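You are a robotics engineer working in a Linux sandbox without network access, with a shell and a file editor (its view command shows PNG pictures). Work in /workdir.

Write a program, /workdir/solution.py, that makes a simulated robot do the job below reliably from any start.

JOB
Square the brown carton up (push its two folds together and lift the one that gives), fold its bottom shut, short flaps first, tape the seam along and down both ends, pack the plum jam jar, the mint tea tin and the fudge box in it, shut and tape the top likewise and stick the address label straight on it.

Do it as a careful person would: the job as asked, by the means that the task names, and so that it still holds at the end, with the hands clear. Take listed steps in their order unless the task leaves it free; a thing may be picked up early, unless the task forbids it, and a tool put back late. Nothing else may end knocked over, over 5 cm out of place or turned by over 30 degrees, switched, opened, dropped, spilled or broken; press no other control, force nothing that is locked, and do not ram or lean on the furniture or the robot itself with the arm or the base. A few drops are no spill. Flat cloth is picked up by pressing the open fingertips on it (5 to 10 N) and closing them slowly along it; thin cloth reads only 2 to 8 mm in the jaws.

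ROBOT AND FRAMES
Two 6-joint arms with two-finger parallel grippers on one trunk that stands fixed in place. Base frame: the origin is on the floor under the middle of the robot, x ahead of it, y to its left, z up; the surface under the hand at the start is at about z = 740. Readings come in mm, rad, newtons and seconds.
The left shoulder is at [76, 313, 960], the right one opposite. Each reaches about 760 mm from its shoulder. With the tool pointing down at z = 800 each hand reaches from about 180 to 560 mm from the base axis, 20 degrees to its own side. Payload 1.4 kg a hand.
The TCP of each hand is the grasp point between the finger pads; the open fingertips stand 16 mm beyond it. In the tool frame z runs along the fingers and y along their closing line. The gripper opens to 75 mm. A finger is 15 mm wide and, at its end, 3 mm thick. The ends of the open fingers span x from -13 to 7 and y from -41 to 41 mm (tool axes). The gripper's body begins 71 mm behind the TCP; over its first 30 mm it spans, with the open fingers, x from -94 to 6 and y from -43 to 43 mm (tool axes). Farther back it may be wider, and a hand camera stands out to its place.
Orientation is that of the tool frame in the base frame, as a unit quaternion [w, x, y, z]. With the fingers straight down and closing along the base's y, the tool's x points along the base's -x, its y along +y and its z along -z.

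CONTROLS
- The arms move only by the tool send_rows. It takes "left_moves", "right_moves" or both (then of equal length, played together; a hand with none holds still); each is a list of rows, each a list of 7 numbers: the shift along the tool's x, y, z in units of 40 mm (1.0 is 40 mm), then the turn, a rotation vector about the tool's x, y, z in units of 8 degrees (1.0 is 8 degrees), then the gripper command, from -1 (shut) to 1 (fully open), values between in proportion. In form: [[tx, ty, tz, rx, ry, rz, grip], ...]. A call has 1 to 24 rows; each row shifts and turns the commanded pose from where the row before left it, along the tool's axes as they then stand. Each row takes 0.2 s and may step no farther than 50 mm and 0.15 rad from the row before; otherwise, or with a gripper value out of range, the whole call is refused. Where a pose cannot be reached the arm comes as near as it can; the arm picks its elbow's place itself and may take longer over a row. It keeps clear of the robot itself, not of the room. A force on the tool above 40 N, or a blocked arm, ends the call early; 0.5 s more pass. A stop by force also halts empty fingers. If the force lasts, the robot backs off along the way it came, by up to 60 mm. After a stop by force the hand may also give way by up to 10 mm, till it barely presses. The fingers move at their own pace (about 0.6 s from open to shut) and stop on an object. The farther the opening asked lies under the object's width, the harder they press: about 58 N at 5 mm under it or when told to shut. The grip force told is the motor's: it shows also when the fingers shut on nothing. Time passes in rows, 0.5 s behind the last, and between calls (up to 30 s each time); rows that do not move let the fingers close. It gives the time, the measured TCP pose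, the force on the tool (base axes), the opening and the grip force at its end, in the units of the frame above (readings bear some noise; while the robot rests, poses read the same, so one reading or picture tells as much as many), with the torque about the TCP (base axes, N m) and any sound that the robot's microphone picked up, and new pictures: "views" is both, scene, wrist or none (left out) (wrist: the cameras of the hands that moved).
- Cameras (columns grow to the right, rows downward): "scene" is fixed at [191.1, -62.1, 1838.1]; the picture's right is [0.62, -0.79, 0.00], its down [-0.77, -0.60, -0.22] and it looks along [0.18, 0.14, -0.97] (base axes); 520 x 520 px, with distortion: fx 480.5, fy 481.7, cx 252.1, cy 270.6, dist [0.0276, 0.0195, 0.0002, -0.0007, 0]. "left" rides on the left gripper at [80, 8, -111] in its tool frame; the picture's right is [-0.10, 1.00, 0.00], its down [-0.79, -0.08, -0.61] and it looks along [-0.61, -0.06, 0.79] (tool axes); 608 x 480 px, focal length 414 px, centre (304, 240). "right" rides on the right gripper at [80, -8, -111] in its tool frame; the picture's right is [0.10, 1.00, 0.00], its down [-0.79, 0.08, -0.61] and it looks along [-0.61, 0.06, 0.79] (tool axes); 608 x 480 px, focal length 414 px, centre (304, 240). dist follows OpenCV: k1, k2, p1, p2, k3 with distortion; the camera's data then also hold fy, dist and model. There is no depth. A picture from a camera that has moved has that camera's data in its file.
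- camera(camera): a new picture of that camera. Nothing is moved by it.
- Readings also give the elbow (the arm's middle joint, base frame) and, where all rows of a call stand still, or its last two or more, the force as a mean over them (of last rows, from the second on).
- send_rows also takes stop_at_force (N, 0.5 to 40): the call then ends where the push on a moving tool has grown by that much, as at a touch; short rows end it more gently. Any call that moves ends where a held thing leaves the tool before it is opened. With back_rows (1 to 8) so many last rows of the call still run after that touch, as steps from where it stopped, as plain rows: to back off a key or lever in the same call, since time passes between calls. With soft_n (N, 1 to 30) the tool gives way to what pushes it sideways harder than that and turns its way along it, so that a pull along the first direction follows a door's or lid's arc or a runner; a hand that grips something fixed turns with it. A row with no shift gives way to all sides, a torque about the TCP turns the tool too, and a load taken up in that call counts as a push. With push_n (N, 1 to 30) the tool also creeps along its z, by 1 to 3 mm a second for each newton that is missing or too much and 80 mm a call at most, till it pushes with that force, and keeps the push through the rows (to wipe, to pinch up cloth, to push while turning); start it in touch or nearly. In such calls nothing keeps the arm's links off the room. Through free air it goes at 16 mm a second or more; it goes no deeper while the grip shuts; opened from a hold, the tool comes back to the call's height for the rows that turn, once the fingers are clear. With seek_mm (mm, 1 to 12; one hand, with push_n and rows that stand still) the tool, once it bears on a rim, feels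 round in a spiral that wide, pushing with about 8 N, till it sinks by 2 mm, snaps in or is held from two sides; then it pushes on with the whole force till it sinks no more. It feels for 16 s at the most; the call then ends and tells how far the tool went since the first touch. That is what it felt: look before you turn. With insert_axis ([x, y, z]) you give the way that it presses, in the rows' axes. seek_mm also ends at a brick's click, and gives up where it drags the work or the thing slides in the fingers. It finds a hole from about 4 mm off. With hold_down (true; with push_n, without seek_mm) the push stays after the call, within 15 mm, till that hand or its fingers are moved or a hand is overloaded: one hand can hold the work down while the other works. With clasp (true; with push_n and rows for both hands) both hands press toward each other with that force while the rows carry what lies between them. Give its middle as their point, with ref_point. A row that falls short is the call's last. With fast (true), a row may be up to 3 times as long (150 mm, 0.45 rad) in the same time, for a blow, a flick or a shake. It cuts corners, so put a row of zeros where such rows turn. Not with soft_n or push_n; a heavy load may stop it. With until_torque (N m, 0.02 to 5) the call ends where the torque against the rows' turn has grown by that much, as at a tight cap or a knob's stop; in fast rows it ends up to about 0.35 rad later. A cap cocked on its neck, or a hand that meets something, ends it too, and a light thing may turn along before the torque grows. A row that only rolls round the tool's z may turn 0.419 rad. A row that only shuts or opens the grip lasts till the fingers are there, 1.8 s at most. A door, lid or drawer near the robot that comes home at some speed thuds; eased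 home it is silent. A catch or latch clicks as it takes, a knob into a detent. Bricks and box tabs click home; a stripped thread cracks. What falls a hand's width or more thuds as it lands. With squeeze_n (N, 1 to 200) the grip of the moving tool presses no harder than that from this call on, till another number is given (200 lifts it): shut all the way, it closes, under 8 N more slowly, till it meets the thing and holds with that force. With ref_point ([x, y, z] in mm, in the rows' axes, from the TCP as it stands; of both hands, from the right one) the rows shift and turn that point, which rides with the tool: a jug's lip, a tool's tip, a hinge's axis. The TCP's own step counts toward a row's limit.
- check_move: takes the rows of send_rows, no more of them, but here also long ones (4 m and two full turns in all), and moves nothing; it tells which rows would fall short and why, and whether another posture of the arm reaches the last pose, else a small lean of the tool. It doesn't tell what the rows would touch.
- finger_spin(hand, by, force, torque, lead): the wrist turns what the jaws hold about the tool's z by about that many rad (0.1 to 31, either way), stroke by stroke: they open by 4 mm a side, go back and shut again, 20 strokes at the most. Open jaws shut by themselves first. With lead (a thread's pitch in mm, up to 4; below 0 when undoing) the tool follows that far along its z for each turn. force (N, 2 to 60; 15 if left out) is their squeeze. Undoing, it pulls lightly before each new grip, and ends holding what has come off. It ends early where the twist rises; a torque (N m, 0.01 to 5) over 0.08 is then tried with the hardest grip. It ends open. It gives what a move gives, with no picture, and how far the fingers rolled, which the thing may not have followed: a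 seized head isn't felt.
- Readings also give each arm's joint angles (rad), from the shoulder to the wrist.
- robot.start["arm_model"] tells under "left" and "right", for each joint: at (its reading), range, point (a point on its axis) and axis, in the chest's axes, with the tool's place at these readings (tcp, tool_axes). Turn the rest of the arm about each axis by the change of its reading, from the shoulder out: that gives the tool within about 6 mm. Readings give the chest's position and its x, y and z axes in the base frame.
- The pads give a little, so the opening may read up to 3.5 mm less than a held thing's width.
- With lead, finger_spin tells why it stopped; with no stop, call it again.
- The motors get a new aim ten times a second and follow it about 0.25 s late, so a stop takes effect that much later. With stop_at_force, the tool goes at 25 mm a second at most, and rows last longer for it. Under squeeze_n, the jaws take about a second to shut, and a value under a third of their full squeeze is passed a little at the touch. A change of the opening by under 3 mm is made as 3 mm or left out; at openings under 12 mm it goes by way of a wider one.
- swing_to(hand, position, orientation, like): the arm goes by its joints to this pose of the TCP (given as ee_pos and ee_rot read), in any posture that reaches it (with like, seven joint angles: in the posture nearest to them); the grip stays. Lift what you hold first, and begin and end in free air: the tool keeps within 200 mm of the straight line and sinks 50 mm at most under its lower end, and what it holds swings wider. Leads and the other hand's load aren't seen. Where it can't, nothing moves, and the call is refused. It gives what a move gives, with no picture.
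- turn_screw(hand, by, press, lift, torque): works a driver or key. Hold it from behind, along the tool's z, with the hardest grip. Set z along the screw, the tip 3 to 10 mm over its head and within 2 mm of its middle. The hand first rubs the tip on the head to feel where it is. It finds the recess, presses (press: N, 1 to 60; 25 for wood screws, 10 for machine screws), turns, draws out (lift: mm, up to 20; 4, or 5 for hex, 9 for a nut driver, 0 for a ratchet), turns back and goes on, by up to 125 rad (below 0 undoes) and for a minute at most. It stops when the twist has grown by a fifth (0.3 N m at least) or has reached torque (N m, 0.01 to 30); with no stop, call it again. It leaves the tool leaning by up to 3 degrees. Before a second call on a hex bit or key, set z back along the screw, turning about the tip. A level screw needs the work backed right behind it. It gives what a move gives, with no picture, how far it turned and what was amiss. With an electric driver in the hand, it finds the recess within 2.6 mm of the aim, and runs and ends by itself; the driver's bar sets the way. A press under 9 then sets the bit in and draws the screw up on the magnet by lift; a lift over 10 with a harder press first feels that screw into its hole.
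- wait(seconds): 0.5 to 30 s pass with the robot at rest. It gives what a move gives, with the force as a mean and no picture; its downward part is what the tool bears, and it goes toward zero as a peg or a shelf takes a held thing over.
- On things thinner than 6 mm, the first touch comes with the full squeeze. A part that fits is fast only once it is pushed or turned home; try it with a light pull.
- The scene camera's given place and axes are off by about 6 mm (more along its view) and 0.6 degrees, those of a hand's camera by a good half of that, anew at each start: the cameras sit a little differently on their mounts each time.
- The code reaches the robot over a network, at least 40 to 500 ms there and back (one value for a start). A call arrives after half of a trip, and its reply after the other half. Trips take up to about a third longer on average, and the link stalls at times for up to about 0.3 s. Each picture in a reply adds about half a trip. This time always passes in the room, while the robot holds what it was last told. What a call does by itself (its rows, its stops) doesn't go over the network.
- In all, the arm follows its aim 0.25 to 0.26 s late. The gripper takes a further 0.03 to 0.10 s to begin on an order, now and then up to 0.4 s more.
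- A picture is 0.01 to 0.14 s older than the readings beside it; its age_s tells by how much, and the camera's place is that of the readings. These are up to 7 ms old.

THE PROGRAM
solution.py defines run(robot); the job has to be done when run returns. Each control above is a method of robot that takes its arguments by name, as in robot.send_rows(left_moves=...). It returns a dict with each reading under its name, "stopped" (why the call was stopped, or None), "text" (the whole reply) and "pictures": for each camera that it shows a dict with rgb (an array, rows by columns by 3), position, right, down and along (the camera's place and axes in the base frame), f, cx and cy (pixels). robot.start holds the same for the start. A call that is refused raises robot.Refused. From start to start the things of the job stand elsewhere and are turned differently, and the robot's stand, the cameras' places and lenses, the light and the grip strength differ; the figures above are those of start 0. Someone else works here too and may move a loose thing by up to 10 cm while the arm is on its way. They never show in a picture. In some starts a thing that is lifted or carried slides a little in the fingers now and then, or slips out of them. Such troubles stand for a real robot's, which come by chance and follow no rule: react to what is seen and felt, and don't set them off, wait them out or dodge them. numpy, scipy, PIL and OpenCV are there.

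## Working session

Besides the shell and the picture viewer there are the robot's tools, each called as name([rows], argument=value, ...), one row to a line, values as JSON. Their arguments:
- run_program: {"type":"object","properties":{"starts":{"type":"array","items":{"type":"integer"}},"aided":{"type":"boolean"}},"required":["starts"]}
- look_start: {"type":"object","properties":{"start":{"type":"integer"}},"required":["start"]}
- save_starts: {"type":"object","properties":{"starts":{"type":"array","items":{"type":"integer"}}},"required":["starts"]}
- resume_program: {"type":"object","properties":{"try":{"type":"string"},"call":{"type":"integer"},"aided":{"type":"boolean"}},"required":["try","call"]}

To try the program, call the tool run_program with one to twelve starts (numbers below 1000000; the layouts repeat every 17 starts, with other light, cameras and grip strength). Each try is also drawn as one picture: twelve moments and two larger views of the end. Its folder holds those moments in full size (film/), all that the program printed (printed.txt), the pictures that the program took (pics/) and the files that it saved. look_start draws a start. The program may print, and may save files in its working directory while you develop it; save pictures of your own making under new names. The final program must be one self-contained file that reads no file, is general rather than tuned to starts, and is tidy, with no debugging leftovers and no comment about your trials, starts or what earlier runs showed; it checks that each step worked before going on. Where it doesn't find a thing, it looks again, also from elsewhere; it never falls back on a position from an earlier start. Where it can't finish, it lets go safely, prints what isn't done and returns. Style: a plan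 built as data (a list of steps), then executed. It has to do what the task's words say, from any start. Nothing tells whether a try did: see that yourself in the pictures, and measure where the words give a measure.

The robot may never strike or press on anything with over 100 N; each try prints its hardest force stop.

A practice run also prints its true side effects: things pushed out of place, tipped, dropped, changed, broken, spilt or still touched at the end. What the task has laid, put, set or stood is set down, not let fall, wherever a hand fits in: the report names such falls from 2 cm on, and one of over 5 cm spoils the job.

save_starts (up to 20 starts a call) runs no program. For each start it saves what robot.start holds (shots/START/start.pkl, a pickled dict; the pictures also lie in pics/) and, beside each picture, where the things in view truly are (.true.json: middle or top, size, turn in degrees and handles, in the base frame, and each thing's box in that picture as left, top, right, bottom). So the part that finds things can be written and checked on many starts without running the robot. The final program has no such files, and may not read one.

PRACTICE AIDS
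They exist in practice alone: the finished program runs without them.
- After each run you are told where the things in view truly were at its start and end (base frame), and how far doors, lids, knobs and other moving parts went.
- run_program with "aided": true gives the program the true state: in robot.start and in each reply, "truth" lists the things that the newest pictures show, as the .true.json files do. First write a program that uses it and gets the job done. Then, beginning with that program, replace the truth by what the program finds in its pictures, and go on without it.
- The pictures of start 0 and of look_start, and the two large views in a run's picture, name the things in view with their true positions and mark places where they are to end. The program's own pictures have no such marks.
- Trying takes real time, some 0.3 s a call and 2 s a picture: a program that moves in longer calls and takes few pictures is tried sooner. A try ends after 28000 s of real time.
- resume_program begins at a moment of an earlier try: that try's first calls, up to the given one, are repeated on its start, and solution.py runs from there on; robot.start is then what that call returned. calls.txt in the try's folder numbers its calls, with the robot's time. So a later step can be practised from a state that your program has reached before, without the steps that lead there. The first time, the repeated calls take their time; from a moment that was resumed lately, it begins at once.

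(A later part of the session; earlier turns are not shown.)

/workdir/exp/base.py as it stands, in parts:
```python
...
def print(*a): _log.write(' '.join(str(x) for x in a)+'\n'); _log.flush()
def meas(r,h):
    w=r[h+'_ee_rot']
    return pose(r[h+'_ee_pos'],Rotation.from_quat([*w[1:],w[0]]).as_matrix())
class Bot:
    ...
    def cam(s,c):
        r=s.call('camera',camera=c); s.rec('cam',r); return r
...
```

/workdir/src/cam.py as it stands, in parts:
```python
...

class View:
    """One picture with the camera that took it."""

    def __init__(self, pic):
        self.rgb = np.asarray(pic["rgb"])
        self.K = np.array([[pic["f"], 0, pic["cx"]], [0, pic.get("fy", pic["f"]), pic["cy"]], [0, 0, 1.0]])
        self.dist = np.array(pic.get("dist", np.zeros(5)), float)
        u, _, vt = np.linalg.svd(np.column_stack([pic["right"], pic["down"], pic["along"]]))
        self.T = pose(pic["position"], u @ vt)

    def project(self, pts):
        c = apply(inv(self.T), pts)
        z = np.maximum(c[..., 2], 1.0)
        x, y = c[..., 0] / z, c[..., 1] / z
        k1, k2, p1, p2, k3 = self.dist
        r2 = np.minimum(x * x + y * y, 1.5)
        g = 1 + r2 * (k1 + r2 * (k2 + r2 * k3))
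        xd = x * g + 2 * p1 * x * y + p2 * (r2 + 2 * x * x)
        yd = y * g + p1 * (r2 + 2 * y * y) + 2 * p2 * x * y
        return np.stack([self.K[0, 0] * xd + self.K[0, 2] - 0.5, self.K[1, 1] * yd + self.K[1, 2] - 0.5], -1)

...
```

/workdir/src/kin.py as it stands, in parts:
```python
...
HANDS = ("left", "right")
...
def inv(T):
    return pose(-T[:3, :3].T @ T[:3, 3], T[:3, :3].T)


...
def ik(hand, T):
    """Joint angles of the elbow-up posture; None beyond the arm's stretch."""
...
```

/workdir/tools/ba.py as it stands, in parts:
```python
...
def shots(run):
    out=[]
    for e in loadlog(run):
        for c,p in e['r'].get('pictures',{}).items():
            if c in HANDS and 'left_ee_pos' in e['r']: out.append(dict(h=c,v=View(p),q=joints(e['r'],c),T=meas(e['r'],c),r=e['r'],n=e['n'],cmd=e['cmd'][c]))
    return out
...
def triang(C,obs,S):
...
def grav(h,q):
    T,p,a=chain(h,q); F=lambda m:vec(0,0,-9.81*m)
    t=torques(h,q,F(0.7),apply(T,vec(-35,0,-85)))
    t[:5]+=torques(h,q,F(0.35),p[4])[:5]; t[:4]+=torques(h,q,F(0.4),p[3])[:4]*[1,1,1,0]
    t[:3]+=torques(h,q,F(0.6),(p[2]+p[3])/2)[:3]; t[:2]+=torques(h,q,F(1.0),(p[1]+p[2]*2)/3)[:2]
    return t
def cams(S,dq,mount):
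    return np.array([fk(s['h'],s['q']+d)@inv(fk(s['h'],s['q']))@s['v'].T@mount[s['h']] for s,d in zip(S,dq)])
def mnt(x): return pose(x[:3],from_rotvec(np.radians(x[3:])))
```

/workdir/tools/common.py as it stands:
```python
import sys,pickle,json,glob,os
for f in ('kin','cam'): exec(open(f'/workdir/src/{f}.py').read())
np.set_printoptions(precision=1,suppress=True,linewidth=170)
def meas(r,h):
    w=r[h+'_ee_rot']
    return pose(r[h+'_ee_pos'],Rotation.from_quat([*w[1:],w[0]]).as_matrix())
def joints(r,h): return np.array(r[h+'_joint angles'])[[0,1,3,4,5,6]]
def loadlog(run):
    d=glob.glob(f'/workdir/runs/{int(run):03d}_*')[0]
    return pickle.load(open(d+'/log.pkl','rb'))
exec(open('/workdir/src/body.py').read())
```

```bash
cd /workdir; cat > /tmp/b.py <<'E'
exec(open('/workdir/tools/ba.py').read())
np.set_printoptions(precision=2)
S=shots(17); x,obs=pickle.load(open('/tmp/fit17.pkl','rb'))
H=np.array([s['h']=='right' for s in S]).astype(int); N=len(S)
G=np.array([grav(s['h'],s['q']) for s in S])
def sub(obs,keep):
    o=obs[keep[obs[:,0].astype(int)]].copy(); o[:,0]=np.unique(o[:,0],return_inverse=True)[1]; return o
def gn(make,x,sig,obs,it=8,fs=1.0):
    for _ in range(it):
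        e=triang(make(x),obs,S)[1]; w=np.repeat(1/np.sqrt(1+(e**2).sum(1)/fs**2),2)/0.5
        J=np.array([(triang(make(x+1e-3*sig*np.eye(len(x))[i]),obs,S)[1]-e).ravel()/1e-3 for i in range(len(x))]).T*w[:,None]
        A=J.T@J+np.eye(len(x)); x=x-sig*np.linalg.solve(A,J.T@(e.ravel()*w)+x/sig)
    return x,np.linalg.norm(triang(make(x),obs,S)[1],axis=1),sig*np.sqrt(np.diag(np.linalg.inv(A)))
def m1(x):
    x=x.reshape(2,-1); return cams(S,np.radians(x[H,:6]),{h:mnt(x[i,6:12]) for i,h in enumerate(HANDS)})
s1=np.r_[[2]*6,[2]*3,[.3]*3]
x,e,sd=gn(m1,np.zeros(24),np.tile(s1,2),obs,5,4);x,e,sd=gn(m1,x,np.tile(s1,2),obs); print('offsets',np.median(e)); print(x.reshape(2,-1)); print(sd.reshape(2,-1))
def m3(x):
    a=x[:24].reshape(2,-1); return cams(S,np.radians(a[H,:6]+x[24:].reshape(N,6)),{h:mnt(a[i,6:12]) for i,h in enumerate(HANDS)})
s3=np.r_[s1,s1,[0.3]*6*N]
x,e,sd=gn(m3,np.r_[x,np.zeros(6*N)],s3,obs,4); print('free',np.median(e)); print(x[:24].reshape(2,-1))
d=x[24:].reshape(N,6); print('std',d.std(0),'post',sd[24:].reshape(N,6).mean(0))
Q=np.array([s['q'] for s in S]); dq=np.array([ik(s['h'],s['cmd'])-s['q'] for s in S])
for hh in (0,1):
  for j in range(6):
    m=(H==hh); m[[0,1]]=False
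    print(hh,j,'corr grav %.2f q %.2f lag %.2f'%tuple(np.corrcoef(d[m,j],v[m,j]+1e-9*np.arange(m.sum()))[0,1] for v in (G,Q,dq)),'std %.2f'%d[m,j].std())
pickle.dump((x,obs),open('/tmp/fit17b.pkl','wb'))
E
time python3 /tmp/b.py
```

```text
offsets 1.0226998173443842
[[ 3.27 -0.16  0.41 -3.95  2.76 -2.82 -0.64 -1.38  4.39 -0.04 -0.24  0.44]
 [-1.6   0.5   0.54  2.04  2.02  1.53 -2.67  0.1  -3.83 -0.03  0.41 -0.67]]
[[0.01 0.02 0.03 0.03 0.01 0.28 0.61 0.14 0.1  0.01 0.17 0.22]
 [0.01 0.02 0.02 0.02 0.   0.28 0.61 0.07 0.05 0.01 0.17 0.22]]
free 0.22505388580833247
[[ 3.29  0.37 -0.04 -3.7   2.6  -2.91 -1.01  0.15  6.91  0.22 -0.04  0.13]
 [-1.75  0.64  0.49  2.05  1.9   0.73 -1.03 -0.11 -0.62  0.15 -0.13 -0.02]]
std [0.16 0.12 0.12 0.11 0.15 0.13] post [0.12 0.14 0.18 0.18 0.14 0.14]
0 0 corr grav 0.04 q -0.34 lag -0.55 std 0.17
0 1 corr grav 0.26 q 0.24 lag -0.22 std 0.09
0 2 corr grav 0.03 q 0.46 lag 0.31 std 0.10
0 3 corr grav 0.42 q -0.43 lag -0.33 std 0.10
0 4 corr grav 0.39 q -0.40 lag -0.46 std 0.14
0 5 corr grav 0.33 q -0.10 lag -0.26 std 0.15
1 0 corr grav -0.17 q 0.01 lag -0.51 std 0.14
1 1 corr grav 0.60 q 0.60 lag 0.19 std 0.14
1 2 corr grav 0.36 q 0.65 lag 0.55 std 0.13
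1 3 corr grav 0.48 q -0.10 lag 0.26 std 0.12
1 4 corr grav 0.51 q -0.52 lag -0.47 std 0.17
1 5 corr grav 0.47 q -0.47 lag -0.45 std 0.10
real	0m9.711s
user	0m10.195s
sys	0m0.092s
```

```bash
cd /workdir; cat > /tmp/a.py <<'E'
exec(open('/workdir/tools/ba.py').read())
np.set_printoptions(precision=2)
for run in (17,5,6):
  try: L=loadlog(run)
  except Exception as e: print(run,e); continue
  for h in HANDS:
    rows=[]
    for a,b in zip(L,L[1:]):
        if 'left_ee_pos' not in b['r'] or b['r']['stopped']: continue
        qa,qb=ik(h,a['cmd'][h]),ik(h,b['cmd'][h])
        if qa is None or qb is None or np.abs(qa-qb).max()<0.05 or not b['r'].get('pictures'): continue
        rows.append((qb-qa,qb-joints(b['r'],h),grav(h,qb)))
    if len(rows)<8: continue
    A=np.array(rows); print(run,h,len(A))
    for j in range(6):
        m=np.abs(A[:,0,j])>0.05; s=np.sign(A[m,0,j]); y=np.degrees(A[m,1,j]); g=A[m,2,j]
        M=np.c_[s,np.ones(len(s))]; c=np.linalg.lstsq(M,y,rcond=None)[0]
        M2=np.c_[M,s*np.abs(g),g]; c2=np.linalg.lstsq(M2,y,rcond=None)[0]
        print('  ',j,c,'res %.2f'%(y-M@c).std(),c2,'res %.2f'%(y-M2@c2).std())
L=loadlog(17)
for h in HANDS:
  print(np.degrees([ik(h,meas(e['r'],h))-joints(e['r'],h) for e in L]).std(0))
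E
python3 /tmp/a.py
```

```text
17 left 23
   0 [ 0.22 -0.18] res 0.23 [ 0.22 -0.18  0.    0.  ] res 0.23
   1 [0.59 0.06] res 0.18 [ 0.45 -0.11  0.02  0.03] res 0.18
   2 [ 0.55 -0.16] res 0.19 [ 2.46  0.13 -0.41 -0.04] res 0.16
   3 [ 0.56 -0.  ] res 0.29 [ 0.14  0.26  0.65 -0.19] res 0.23
   4 [ 0.48 -0.15] res 0.19 [ 0.28 -0.15  1.46  0.43] res 0.14
   5 [ 0.35 -0.11] res 0.17 [ 0.38 -0.13 -0.56  2.05] res 0.17
17 right 24
   0 [ 0.2  -0.06] res 0.24 [ 0.2  -0.06  0.    0.  ] res 0.24
   1 [0.55 0.32] res 0.28 [ 0.28  0.38  0.06 -0.03] res 0.25
   2 [ 0.76 -0.42] res 0.26 [ 1.49 -0.51 -0.15  0.02] res 0.25
   3 [ 0.56 -0.08] res 0.31 [ 0.6   0.08 -0.25 -0.43] res 0.29
   4 [ 0.49 -0.18] res 0.25 [ 0.42 -0.16 -0.09 -0.58] res 0.24
   5 [0.4  0.06] res 0.32 [ 0.13  0.05 10.75  1.9 ] res 0.28
6 right 12
   0 [0.22 0.07] res 0.04 [0.22 0.07 0.   0.  ] res 0.04
   1 [1.11 0.29] res 0.42 [ 4.62  6.34 -0.36 -0.63] res 0.26
   2 [ 0.66 -0.45] res 0.27 [ 1.69  1.01 -0.24 -0.33] res 0.23
   3 [ 1.21 -0.5 ] res 0.08 [ 1.24 -0.48 -0.28 -0.28] res 0.08
   4 [0. 0.] res nan [0. 0. 0. 0.] res nan
   5 [ 0.27 -0.06] res 0.05 [ 0.27 -0.06  0.01  0.  ] res 0.05
[0.04 0.06 0.07 0.07 0.05 0.07]
[0.05 0.04 0.05 0.05 0.06 0.08]
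numpy/_core/_methods.py:222: RuntimeWarning: Degrees of freedom <= 0 for slice
  ret = _var(a, axis=axis, dtype=dtype, out=out, ddof=ddof,
numpy/_core/_methods.py:180: RuntimeWarning: invalid value encountered in divide
  arrmean = um.true_divide(arrmean, div, out=arrmean,
numpy/_core/_methods.py:214: RuntimeWarning: invalid value encountered in scalar divide
  ret = ret.dtype.type(ret / rcount)
```

```bash
cd /workdir; mkdir -p old; cp -r src exp old/; cp tools/common.py old/; cat > src/kin.py <<'E'
import itertools

import cv2
import numpy as np
from scipy.optimize import least_squares
from scipy.spatial.transform import Rotation

# ---------------------------------------------------------------- geometry (mm, degrees)

X, Y, Z = np.eye(3)
HANDS = ("left", "right")
OTHER = {"left": "right", "right": "left"}
FINGERS_DOWN = np.diag([-1.0, 1.0, -1.0])


class Failed(Exception):
    """A step could not be done."""


def vec(*a):
    return np.array(a, float)


def norm(v):
    return np.linalg.norm(v, axis=-1)


def unit(v):
    v = np.asarray(v, float)
    return v / norm(v)[..., None]


def sin(deg):
    return np.sin(np.radians(deg))


def cos(deg):
    return np.cos(np.radians(deg))


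def bearing(v):
    return np.degrees(np.arctan2(v[1], v[0]))


def wrap(deg, period=360.0):
    return (deg + period / 2) % period - period / 2


def about(k, rad):
    """Rotation matrices about the k-th axis."""
    c, s = np.cos(rad), np.sin(rad)
    i, j = (k + 1) % 3, (k + 2) % 3
    R = np.zeros(np.shape(rad) + (3, 3))
    R[..., k, k] = 1
    R[..., i, i] = R[..., j, j] = c
    R[..., i, j], R[..., j, i] = -s, s
    return R


def rx(deg):
    return about(0, np.radians(deg))


def ry(deg):
    return about(1, np.radians(deg))


def rz(deg):
    return about(2, np.radians(deg))


def rotvec(R):
    return np.degrees(Rotation.from_matrix(R).as_rotvec())


def from_rotvec(deg):
    return Rotation.from_rotvec(np.radians(deg)).as_matrix()


def pose(p=(0, 0, 0), R=np.eye(3)):
    p = np.asarray(p, float)
    T = np.zeros(np.broadcast_shapes(p.shape[:-1], R.shape[:-2]) + (4, 4))
    T[..., :3, :3], T[..., :3, 3], T[..., 3, 3] = R, p, 1
    return T


def flat(x, y, yaw=0.0, z=0.0):
    return pose((x, y, z), rz(yaw))


def inv(T):
    return pose(-T[:3, :3].T @ T[:3, 3], T[:3, :3].T)


def apply(T, p):
    return np.asarray(p, float) @ T[:3, :3].T + T[:3, 3]


def shifted(T, d):
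    return pose(T[..., :3, 3] + d, T[..., :3, :3])


def blend(A, B, s):
    return pose(A[:3, 3] * (1 - s) + B[:3, 3] * s,
                A[:3, :3] @ from_rotvec(s * rotvec(A[:3, :3].T @ B[:3, :3])))


def gap(A, B):
    """Distance and angle between two poses."""
    return norm(A[:3, 3] - B[:3, 3]), norm(rotvec(A[:3, :3].T @ B[:3, :3]))


def axes_zx(z, x):
    z = unit(z)
    x = unit(x - z * np.sum(x * z, -1, keepdims=True))
    return np.stack([x, np.cross(z, x), z], -1)


def down(yaw=0.0, lean=0.0, roll=0.0):
    """Fingers down; lean swings the tips towards yaw, roll turns the hand about its fingers."""
    return rz(yaw) @ ry(-np.asarray(lean)) @ rz(roll) @ FINGERS_DOWN


def grid(*values):
    """All combinations of the values, one array for each."""
    return np.array(list(itertools.product(*values)), float).T


# ---------------------------------------------------------------- arm model (joints in rad)

SIDE = {"left": -1.0, "right": 1.0}
LOW = vec(-2.583, -1.536, 0.035, -1.536, 0.035, -2.059)
HIGH = vec(3.019, 2.059, 3.054, 1.536, 3.107, 2.059)
STIFFNESS = vec(80, 80, 80, 10, 10, 10)
UPPER, FORE, FORE_UP, WRIST, REACH, CRANK = 264.0, 245.0, 60.0, 74.0, 166.3, 44.0
TOOL_AT_ZERO = np.column_stack([-Z, Y, X])


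def arm_base(hand):
    return vec(60.0, -300.0 * SIDE[hand], 960.0)


def chain(hand, q):
    """Tool pose, a point on each joint's axis, and each axis."""
    s, q = SIDE[hand], np.moveaxis(q, -1, 0)
    R1 = about(2, s * q[0])
    shoulder = arm_base(hand) + R1 @ (20.0 * X)
    elbow = shoulder + R1 @ about(1, q[1]) @ (UPPER * Z)
    pitch = q[1] + q[2] - np.pi / 2
    wrist = elbow + R1 @ about(1, pitch) @ vec(FORE, 0, FORE_UP)
    R4 = R1 @ about(1, pitch + q[3])
    centre = wrist + R4 @ (WRIST * X)
    R = R4 @ about(2, -s * (q[4] - np.pi / 2)) @ about(0, s * q[5]) @ TOOL_AT_ZERO
    across = R1[..., 1]
    points = np.stack([0 * centre + arm_base(hand), shoulder, elbow, wrist, centre, centre], -2)
    axes = np.stack([s * R1[..., 2], across, across, across, -s * R4[..., 2], s * R[..., 2]], -2)
    return pose(centre + R @ vec(CRANK, 0, REACH), R), points, axes


def fk(hand, q):
    return chain(hand, q)[0]


def ik(hand, T):
    """Joint angles of the elbow-up posture; beyond reach the elbow comes out straight."""
    s, R = SIDE[hand], T[..., :3, :3]
    w = T[..., :3, 3] - R @ vec(CRANK, 0, REACH) - arm_base(hand)
    a = np.arctan2(w[..., 1], w[..., 0])
    M = about(2, -a) @ R @ TOOL_AT_ZERO.T
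    pitch = np.arctan2(-M[..., 2, 0], M[..., 0, 0])
    pitch = pitch + 2 * np.pi * (pitch < -np.pi / 2)
    r = norm(w[..., :2]) - 20.0 - WRIST * np.cos(pitch)
    h = w[..., 2] + WRIST * np.sin(pitch)
    d, fore = np.hypot(r, h), np.hypot(FORE, FORE_UP)
    q2 = np.arctan2(r, h) - np.arccos(np.clip((UPPER**2 + d * d - fore**2) / (2 * UPPER * d), -1, 1))
    q3 = np.arccos(np.clip((d * d - UPPER**2 - fore**2) / (2 * UPPER * fore), -1, 1)) + np.arctan2(FORE_UP, FORE)
    return np.stack([s * a, q2, q3, pitch - q2 - q3 + np.pi / 2,
                     np.pi / 2 - s * np.arcsin(np.clip(M[..., 1, 0], -1, 1)),
                     s * np.arctan2(-M[..., 1, 2], M[..., 1, 1])], -1)


def margin(q):
    """How far the joints stand inside their ranges and the arm's stretch."""
    return np.minimum(np.minimum(q - LOW, HIGH - q).min(-1), q[..., 2] - 0.45)


def torques(hand, q, force, point):
    _, p, a = chain(hand, q)
    lever = (np.asarray(point)[..., None, :] - p) / 1000.0
    return np.sum(a * np.cross(lever, np.asarray(force)[..., None, :]), -1)


def loaded(hand, T, force, point):
    """The aim with which the soft arm stands at T while it exerts force at a point of the tool."""
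    q = ik(hand, T)
    return fk(hand, q + torques(hand, q, force, T[..., :3, :3] @ point + T[..., :3, 3]) / STIFFNESS)
E
cat > src/body.py <<'E'

# ---------------------------------------------------------------- shapes and clearance

TABLE = 740.0
OPEN = 75.0
TIP = vec(-3.0, 0.0, 16.0)
FINGERTIP = np.array([  # x, y beyond the pad, z, radius
    [-8, 1.5, 13, 3], [1, 1.5, 13, 3], [-15, 3, 4, 4], [-7, 3, 4, 4], [0, 3, 4, 4]], float)
FINGER = np.array([
    [-22, 5, -7, 6], [-12, 5, -7, 6], [-2, 5, -7, 6], [-33, 8, -21, 8], [-18, 8, -21, 8], [-4, 8, -21, 8],
    [-50, 10, -37, 10], [-28, 10, -37, 10], [-6, 10, -37, 10], [-86, 12, -54, 13], [-60, 12, -54, 13],
    [-34, 12, -54, 13], [-8, 12, -54, 13]], float)
PALM = np.array([[x, y, -72, 15] for x in (-83, -46, -9) for y in (-31, 0, 31)]
                + [[-84, 0, -94, 16], [-44, 0, -105, 31], [-44, 0, -135, 31], [-44, 0, -168, 31]]
                + [[x, 0, -118, 7] for x in (0, 20, 40, 60)] + [[86, 0, -115, 22]], float)
N_TIP, N_FINGER = 2 * len(FINGERTIP), 2 * (len(FINGERTIP) + len(FINGER))
LINK_RADII = vec(38, 36, 30, 36, 36, 32, 32, 34, 38, 42, 48, 40, 40, 50, 50)
NOTHING = np.zeros((0, 4))


def tip_at(p, R):
    """The tool pose that puts the middle of the fingers' ends at p."""
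    return pose(np.asarray(p, float) - R @ TIP, R)


def hand_balls(opening):
    jaws = [(part + vec(0, opening / 2, 0, 0)) * vec(1, s, 1, 1) for part in (FINGERTIP, FINGER) for s in (1, -1)]
    return np.vstack(jaws + [PALM])


def placed(T, balls):
    p = balls[:, :3] @ np.swapaxes(T[..., :3, :3], -1, -2) + T[..., None, :3, 3]
    return np.concatenate([p, np.broadcast_to(balls[:, 3:], p.shape[:-1] + (1,))], -1)


def body(hand, q, opening, load=NOTHING):
    """Spheres round the fingertips, the fingers, the hand, the arm and the load, in this order."""
    T, p, a = chain(hand, q)
    p, a = np.moveaxis(p, -2, 0), np.moveaxis(a, -2, 0)
    ahead = -SIDE[hand] * a[4]
    pts = [p[4] + ahead * 50, p[4] + ahead * 72, (p[3] + p[4]) / 2, p[3] + a[3] * 15, p[3] - a[3] * 15]
    pts += [p[3] + (p[2] - p[3]) * s for s in (0.15, 0.32, 0.5, 0.7, 0.85, 1.0)]
    pts += [p[2] + (p[1] - p[2]) * s for s in (0.3, 0.6, 1.0)] + [p[0] - 40 * Z]
    pts = np.stack(pts, -2)
    links = np.concatenate([pts, np.broadcast_to(LINK_RADII[:, None], pts.shape[:-1] + (1,))], -1)
    return np.concatenate([placed(T, hand_balls(opening)), links, placed(T, load)], -2)


class Box:
    def __init__(self, T, size):
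        self.T, self.half = T, np.asarray(size, float) / 2

    def distance(self, balls):
        d = np.abs((balls[..., :3] - self.T[:3, 3]) @ self.T[:3, :3]) - self.half
        return (norm(np.maximum(d, 0)) + np.minimum(d.max(-1), 0) - balls[..., 3]).min(-1)


class Balls:
    def __init__(self, balls):
        self.balls = balls

    def distance(self, balls):
        a, b = balls[..., :3], self.balls[:, :3]
        squared = np.sum(a * a, -1)[..., None] + np.sum(b * b, -1) - 2 * a @ b.T
        return ((np.sqrt(np.maximum(squared, 0)) - self.balls[:, 3]).min(-1) - balls[..., 3]).min(-1)


class Chest(Box):
    """The plate that carries the arms; their own mounts do not count against it."""

    def __init__(self):
        super().__init__(pose((59, 0, 860)), (238, 840, 72))

    def distance(self, balls):
        return super().distance(balls + (balls[..., 3:] == LINK_RADII[-1]) * vec(0, 0, 500, 0))


def standing(T, size, foot=TABLE):
    """A box that stands where T does."""
    return Box(pose((T[0, 3], T[1, 3], foot + size[2] / 2), T[:3, :3]), size)


def clearance(balls, shapes):
    return np.min([s.distance(balls) for s in shapes] + [np.full(balls.shape[:-2], 999.0)], 0)


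CHEST = Chest()
TABLETOP = Box(pose((500, 0, TABLE - 100)), (3000, 3000, 200))


# ---------------------------------------------------------------- paths

def between(a, b, step=0.04):
    return np.linspace(a, b, int(np.abs(b - a).max() / step) + 2)


def find_path(start, goal, room, rng):
    """Joint waypoints from start to goal; room tells for postures how much clearance they have to spare."""
    ends = np.minimum(room(np.array([start, goal])), 0) - 1.5

    def free(a, b):
        q = between(a, b)
        allowed = [slack * np.clip(1.5 - np.abs(q - end).max(1) / 0.25, 0, 1) for end, slack in zip((start, goal), ends)]
        return np.all(room(q) >= np.minimum(*allowed))

    trees = [[(start, None)], [(goal, None)]]
    path = [start, goal] if free(start, goal) else None
    for n in range(2500):
        if path:
            break
        grown, far = trees[n % 2], trees[1 - n % 2]
        aim = start + (goal - start) * rng.random() + rng.normal(0, 0.25 + n / 1500, 6) - vec(0, 0.2, 0.1, 0, 0, 0)
        near = min(grown, key=lambda node: norm(node[0] - aim))
        aim = near[0] + (aim - near[0]) * min(1, rng.uniform(0.15, 0.9) / norm(aim - near[0]))
        aim = np.clip(aim, np.maximum(LOW, vec(-9, -9, 0.5, -9, -9, -9)) + 0.12, HIGH - 0.12)
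        if not free(near[0], aim):
            continue
        grown.append((aim, near))
        meet = min(far, key=lambda node: norm(node[0] - aim))
        if free(aim, meet[0]):
            halves = [[], []]
            for half, node in zip(halves, (grown[-1], meet)[::-1 if n % 2 else 1]):
                while node:
                    half.append(node[0])
                    node = node[1]
            path = halves[0][::-1] + halves[1]
    if not path:
        raise Failed("no free way for the arm")
    short = [path[0]]
    while len(path) > 1:
        path = path[next((k for k in range(len(path) - 1, 1, -1) if free(path[0], path[k])), 1):]
        short.append(path[0])
    return short
E
cat > src/arm.py <<'E'

# ---------------------------------------------------------------- moving the arms

FRICTION_LAG = np.radians([0.2, 0.55, 0.6, 0.5, 0.45, 0.35])
STEADY_LAG = np.radians([0.0, 0.2, -0.3, 0.0, 0.0, 0.0])
ROWS_PER_CALL = 24


class Arm:
    """One arm. Its aim and pose are true ones; its command is in terms of the motors' readings."""

    def __init__(self, hand, reply):
        self.hand = hand
        self.offset = np.zeros(6)
        self.mount = np.eye(4)
        self.trim = np.zeros(6)
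        self.opening = OPEN
        self.load = NOTHING
        self.read(reply)
        self.halt()

    def read(self, reply):
        self.reading = np.array(reply[self.hand + "_joint angles"])[[0, 1, 3, 4, 5, 6]]
        self.width = reply[self.hand + "_grip_width"]

    def halt(self):
        """After a stop the command is about where the arm stands."""
        self.command, self.aim, self.unsure = fk(self.hand, self.reading), self.pose, True
        self.heading = np.zeros(6)

    @property
    def q(self):
        return self.reading + self.offset

    @property
    def pose(self):
        return fk(self.hand, self.q)

    @property
    def tip(self):
        return apply(self.pose, TIP)

    def balls(self):
        return body(self.hand, self.q, self.width, self.load)

    def effort(self, point=TIP):
        """The force that the arm exerts at a point of the tool, from how far it trails its aim."""
        arms = np.array([torques(self.hand, self.q, f, apply(self.pose, point)) for f in np.eye(3)]).T
        weight = 1 / (STIFFNESS * FRICTION_LAG)
        lag = ik(self.hand, self.aim) - self.q
        return np.linalg.lstsq(arms * weight[:, None], lag * STIFFNESS * weight, rcond=None)[0]

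    def rows(self, aims):
        """The rows that lead through the aims, leaning against the joints' friction."""
        rows = []
        for T in aims:
            q = ik(self.hand, T)
            self.heading = np.clip(self.heading + (q - ik(self.hand, self.aim)) / 0.008, -1, 1)
            order = q - self.offset + self.heading * FRICTION_LAG + STEADY_LAG + self.trim
            command = fk(self.hand, np.clip(order, LOW + 0.01, HIGH - 0.01))
            D = inv(self.command) @ command
            rows.append([*(D[:3, 3] / 40).tolist(), *(rotvec(D[:3, :3]) / 8).tolist(), 2 * self.opening / OPEN - 1])
            self.command, self.aim = command, T
        return rows


class Body:
    """Both arms, the cameras, and what is known to stand in the way."""

    def __init__(self, robot):
        self.robot = robot
        self.arms = {h: Arm(h, robot.start) for h in HANDS}
        self.things = {}
        self.rng = np.random.default_rng(0)

    def call(self, name, **args):
        reply = getattr(self.robot, name)(**args)
        if "left_joint angles" in reply:
            for arm in self.arms.values():
                arm.read(reply)
        return reply

    def shapes(self, but=()):
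        return [CHEST] + [s for name, parts in self.things.items() if name not in but for s in parts]

    def move(self, step=25.0, turn=6.0, hold=0, opening=None, squeeze=None, **paths):
        """Lead one hand or both straight through their poses."""
        paths = {h: np.reshape(p, (-1, 4, 4)) for h, p in paths.items()}
        aims = {h: [self.arms[h].aim] for h in paths}
        for k in range(len(next(iter(paths.values())))):
            n = int(max(np.max(gap(aims[h][-1], paths[h][k]) / vec(step, turn)) for h in paths) - 1e-3) + 1
            for h in paths:
                aims[h] += [blend(aims[h][-1], paths[h][k], i / n) for i in range(1, n + 1)]
        for h in paths:
            aims[h] = aims[h][1:] + aims[h][-1:] * hold
            if margin(ik(h, np.array(aims[h]))).min() < -0.1:
                raise Failed(f"the {h} arm cannot reach")
            if opening is not None:
                self.arms[h].opening = opening
        extra = {"squeeze_n": squeeze} if squeeze else {}
        for first in range(0, len(aims[h]), ROWS_PER_CALL):
            rows = {h + "_moves": self.arms[h].rows(aims[h][first:first + ROWS_PER_CALL]) for h in paths}
            reply = self.call("send_rows", **rows, **extra)
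            if reply["stopped"]:
                for h in paths:
                    self.arms[h].halt()
                raise Failed(reply["stopped"])

    def grip(self, hand, opening, squeeze=200):
        self.move(opening=opening, squeeze=squeeze, hold=1, **{hand: self.arms[hand].aim})
        return self.arms[hand].width

    def settle(self, hand):
        """In free air: lean further against each joint that has not arrived."""
        arm = self.arms[hand]
        for _ in range(3):
            error = ik(hand, arm.aim) - arm.q
            if gap(arm.aim, arm.pose)[0] < 1.8:
                break
            short = np.abs(error) > 0.002
            arm.trim = np.clip(arm.trim + error * (short & (arm.heading * np.sign(error) > 0.9)), -0.03, 0.03)
            arm.heading = np.where(short, np.sign(error), arm.heading)
            self.move(hold=1, **{hand: arm.aim})

    def swing(self, hand, q):
        """Go by the joints, which also makes the command exactly known."""
        arm = self.arms[hand]
        order = np.clip(q - arm.offset, LOW + 0.05, HIGH - 0.05)
        T = fk(hand, order)
        self.call("swing_to", hand=hand, position=T[:3, 3].tolist(), like=np.insert(order, 2, 0).tolist(),
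                  orientation=np.roll(Rotation.from_matrix(T[:3, :3]).as_quat(), 1).tolist())
        arm.command, arm.aim, arm.unsure = T, fk(hand, order + arm.offset), False

    def room(self, hand, q, opening, but=(), load=None):
        """The clearance of postures from the table, the things and the other arm."""
        balls = body(hand, q, opening, self.arms[hand].load if load is None else load)
        other = Balls(self.arms[OTHER[hand]].balls() + vec(0, 0, 0, 8))
        return clearance(balls, self.shapes(but) + [TABLETOP, other])

    def travel(self, hand, T, opening=None, but=(), step=40.0):
        """Go to a pose by a free way."""
        arm = self.arms[hand]
        arm.trim = np.zeros(6)
        widths = {arm.width, arm.width if opening is None else opening}
        start = ik(hand, arm.aim)
        path = find_path(start, ik(hand, T),
                         lambda q: np.min([self.room(hand, q, w, but) for w in widths], 0) - 18, self.rng)
        q = np.vstack([between(a, b, 0.02)[1:] for a, b in zip(path, path[1:])])
        poses, aims = fk(hand, q), [arm.aim]
        for A, B in zip(poses, poses[1:]):
            if np.max(gap(aims[-1], B) / vec(step, step / 6)) > 1:
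                aims.append(A)
        self.move(step=42, turn=7, opening=opening, **{hand: aims[1:] + [T]})
        if arm.unsure and self.room(hand, arm.q, arm.width) > 15:
            self.swing(hand, ik(hand, T))

    def look(self, hand):
        """A picture of a hand's camera, placed where the camera truly is."""
        arm = self.arms[hand]
        view = View(self.call("camera", camera=hand)["pictures"][hand])
        view.hand, view.reading, view.told, view.opening = hand, arm.reading, view.T, arm.width
        view.place(arm.offset, arm.mount)
        return view
E
python3 - <<'E'
s=open('/workdir/src/cam.py').read()
s=s.replace('''    def project(self''','''    def place(self, offset, mount):
        self.T = true_camera(self, offset, mount)

    def project(self''')
s=s.replace('''class View:''','''def true_camera(view, offset, mount):
    return fk(view.hand, view.reading + offset) @ inv(fk(view.hand, view.reading)) @ view.told @ mount


class View:''')
open('/workdir/src/cam.py','w').write(s)
E
cat > tools/common.py <<'E'
import sys,pickle,json,glob,os,time
for f in ('kin','cam','body'): exec(open(f'/workdir/src/{f}.py').read())
np.set_printoptions(precision=1,suppress=True,linewidth=170)
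def meas(r,h):
    w=r[h+'_ee_rot']
    return pose(r[h+'_ee_pos'],Rotation.from_quat([*w[1:],w[0]]).as_matrix())
def joints(r,h): return np.array(r[h+'_joint angles'])[[0,1,3,4,5,6]]
def rundir(run): return glob.glob(f'/workdir/runs/{int(run):03d}_*')[0]
def loadlog(run): return pickle.load(open(rundir(run)+'/log.pkl','rb'))
E
cat > /tmp/a.py <<'E'
exec(open('/workdir/tools/common.py').read())
for h in HANDS:
    q=np.random.default_rng(0).uniform(LOW+.1,HIGH-.1,(2000,6)); q[:,0]*=.3; q[:,1]=abs(q[:,1])*.5; q[:,2]=np.clip(q[:,2],.6,2.2)
    t=time.time(); T=fk(h,q); e=np.abs(ik(h,T)-q).max(1); b=body(h,q,30); c=clearance(b,[CHEST,TABLETOP]);print((e<1e-6).mean(),b.shape,time.time()-t)
ims=[]
for h in HANDS:
    A=np.array([pickle.load(open(f'/workdir/shots/{s}/start.pkl','rb'))['pictures'][h]['rgb'] for s in range(17)])
    ims.append(np.percentile(A,70,axis=0).astype(np.uint8)[::-1,::-1,::-1][:330])
cv2.imwrite('/workdir/pics/m.png',np.hstack(ims))
E
python3 /tmp/a.py
```

```text
0.965 (2000, 69, 4) 0.036667823791503906
0.965 (2000, 69, 4) 0.032034873962402344
```

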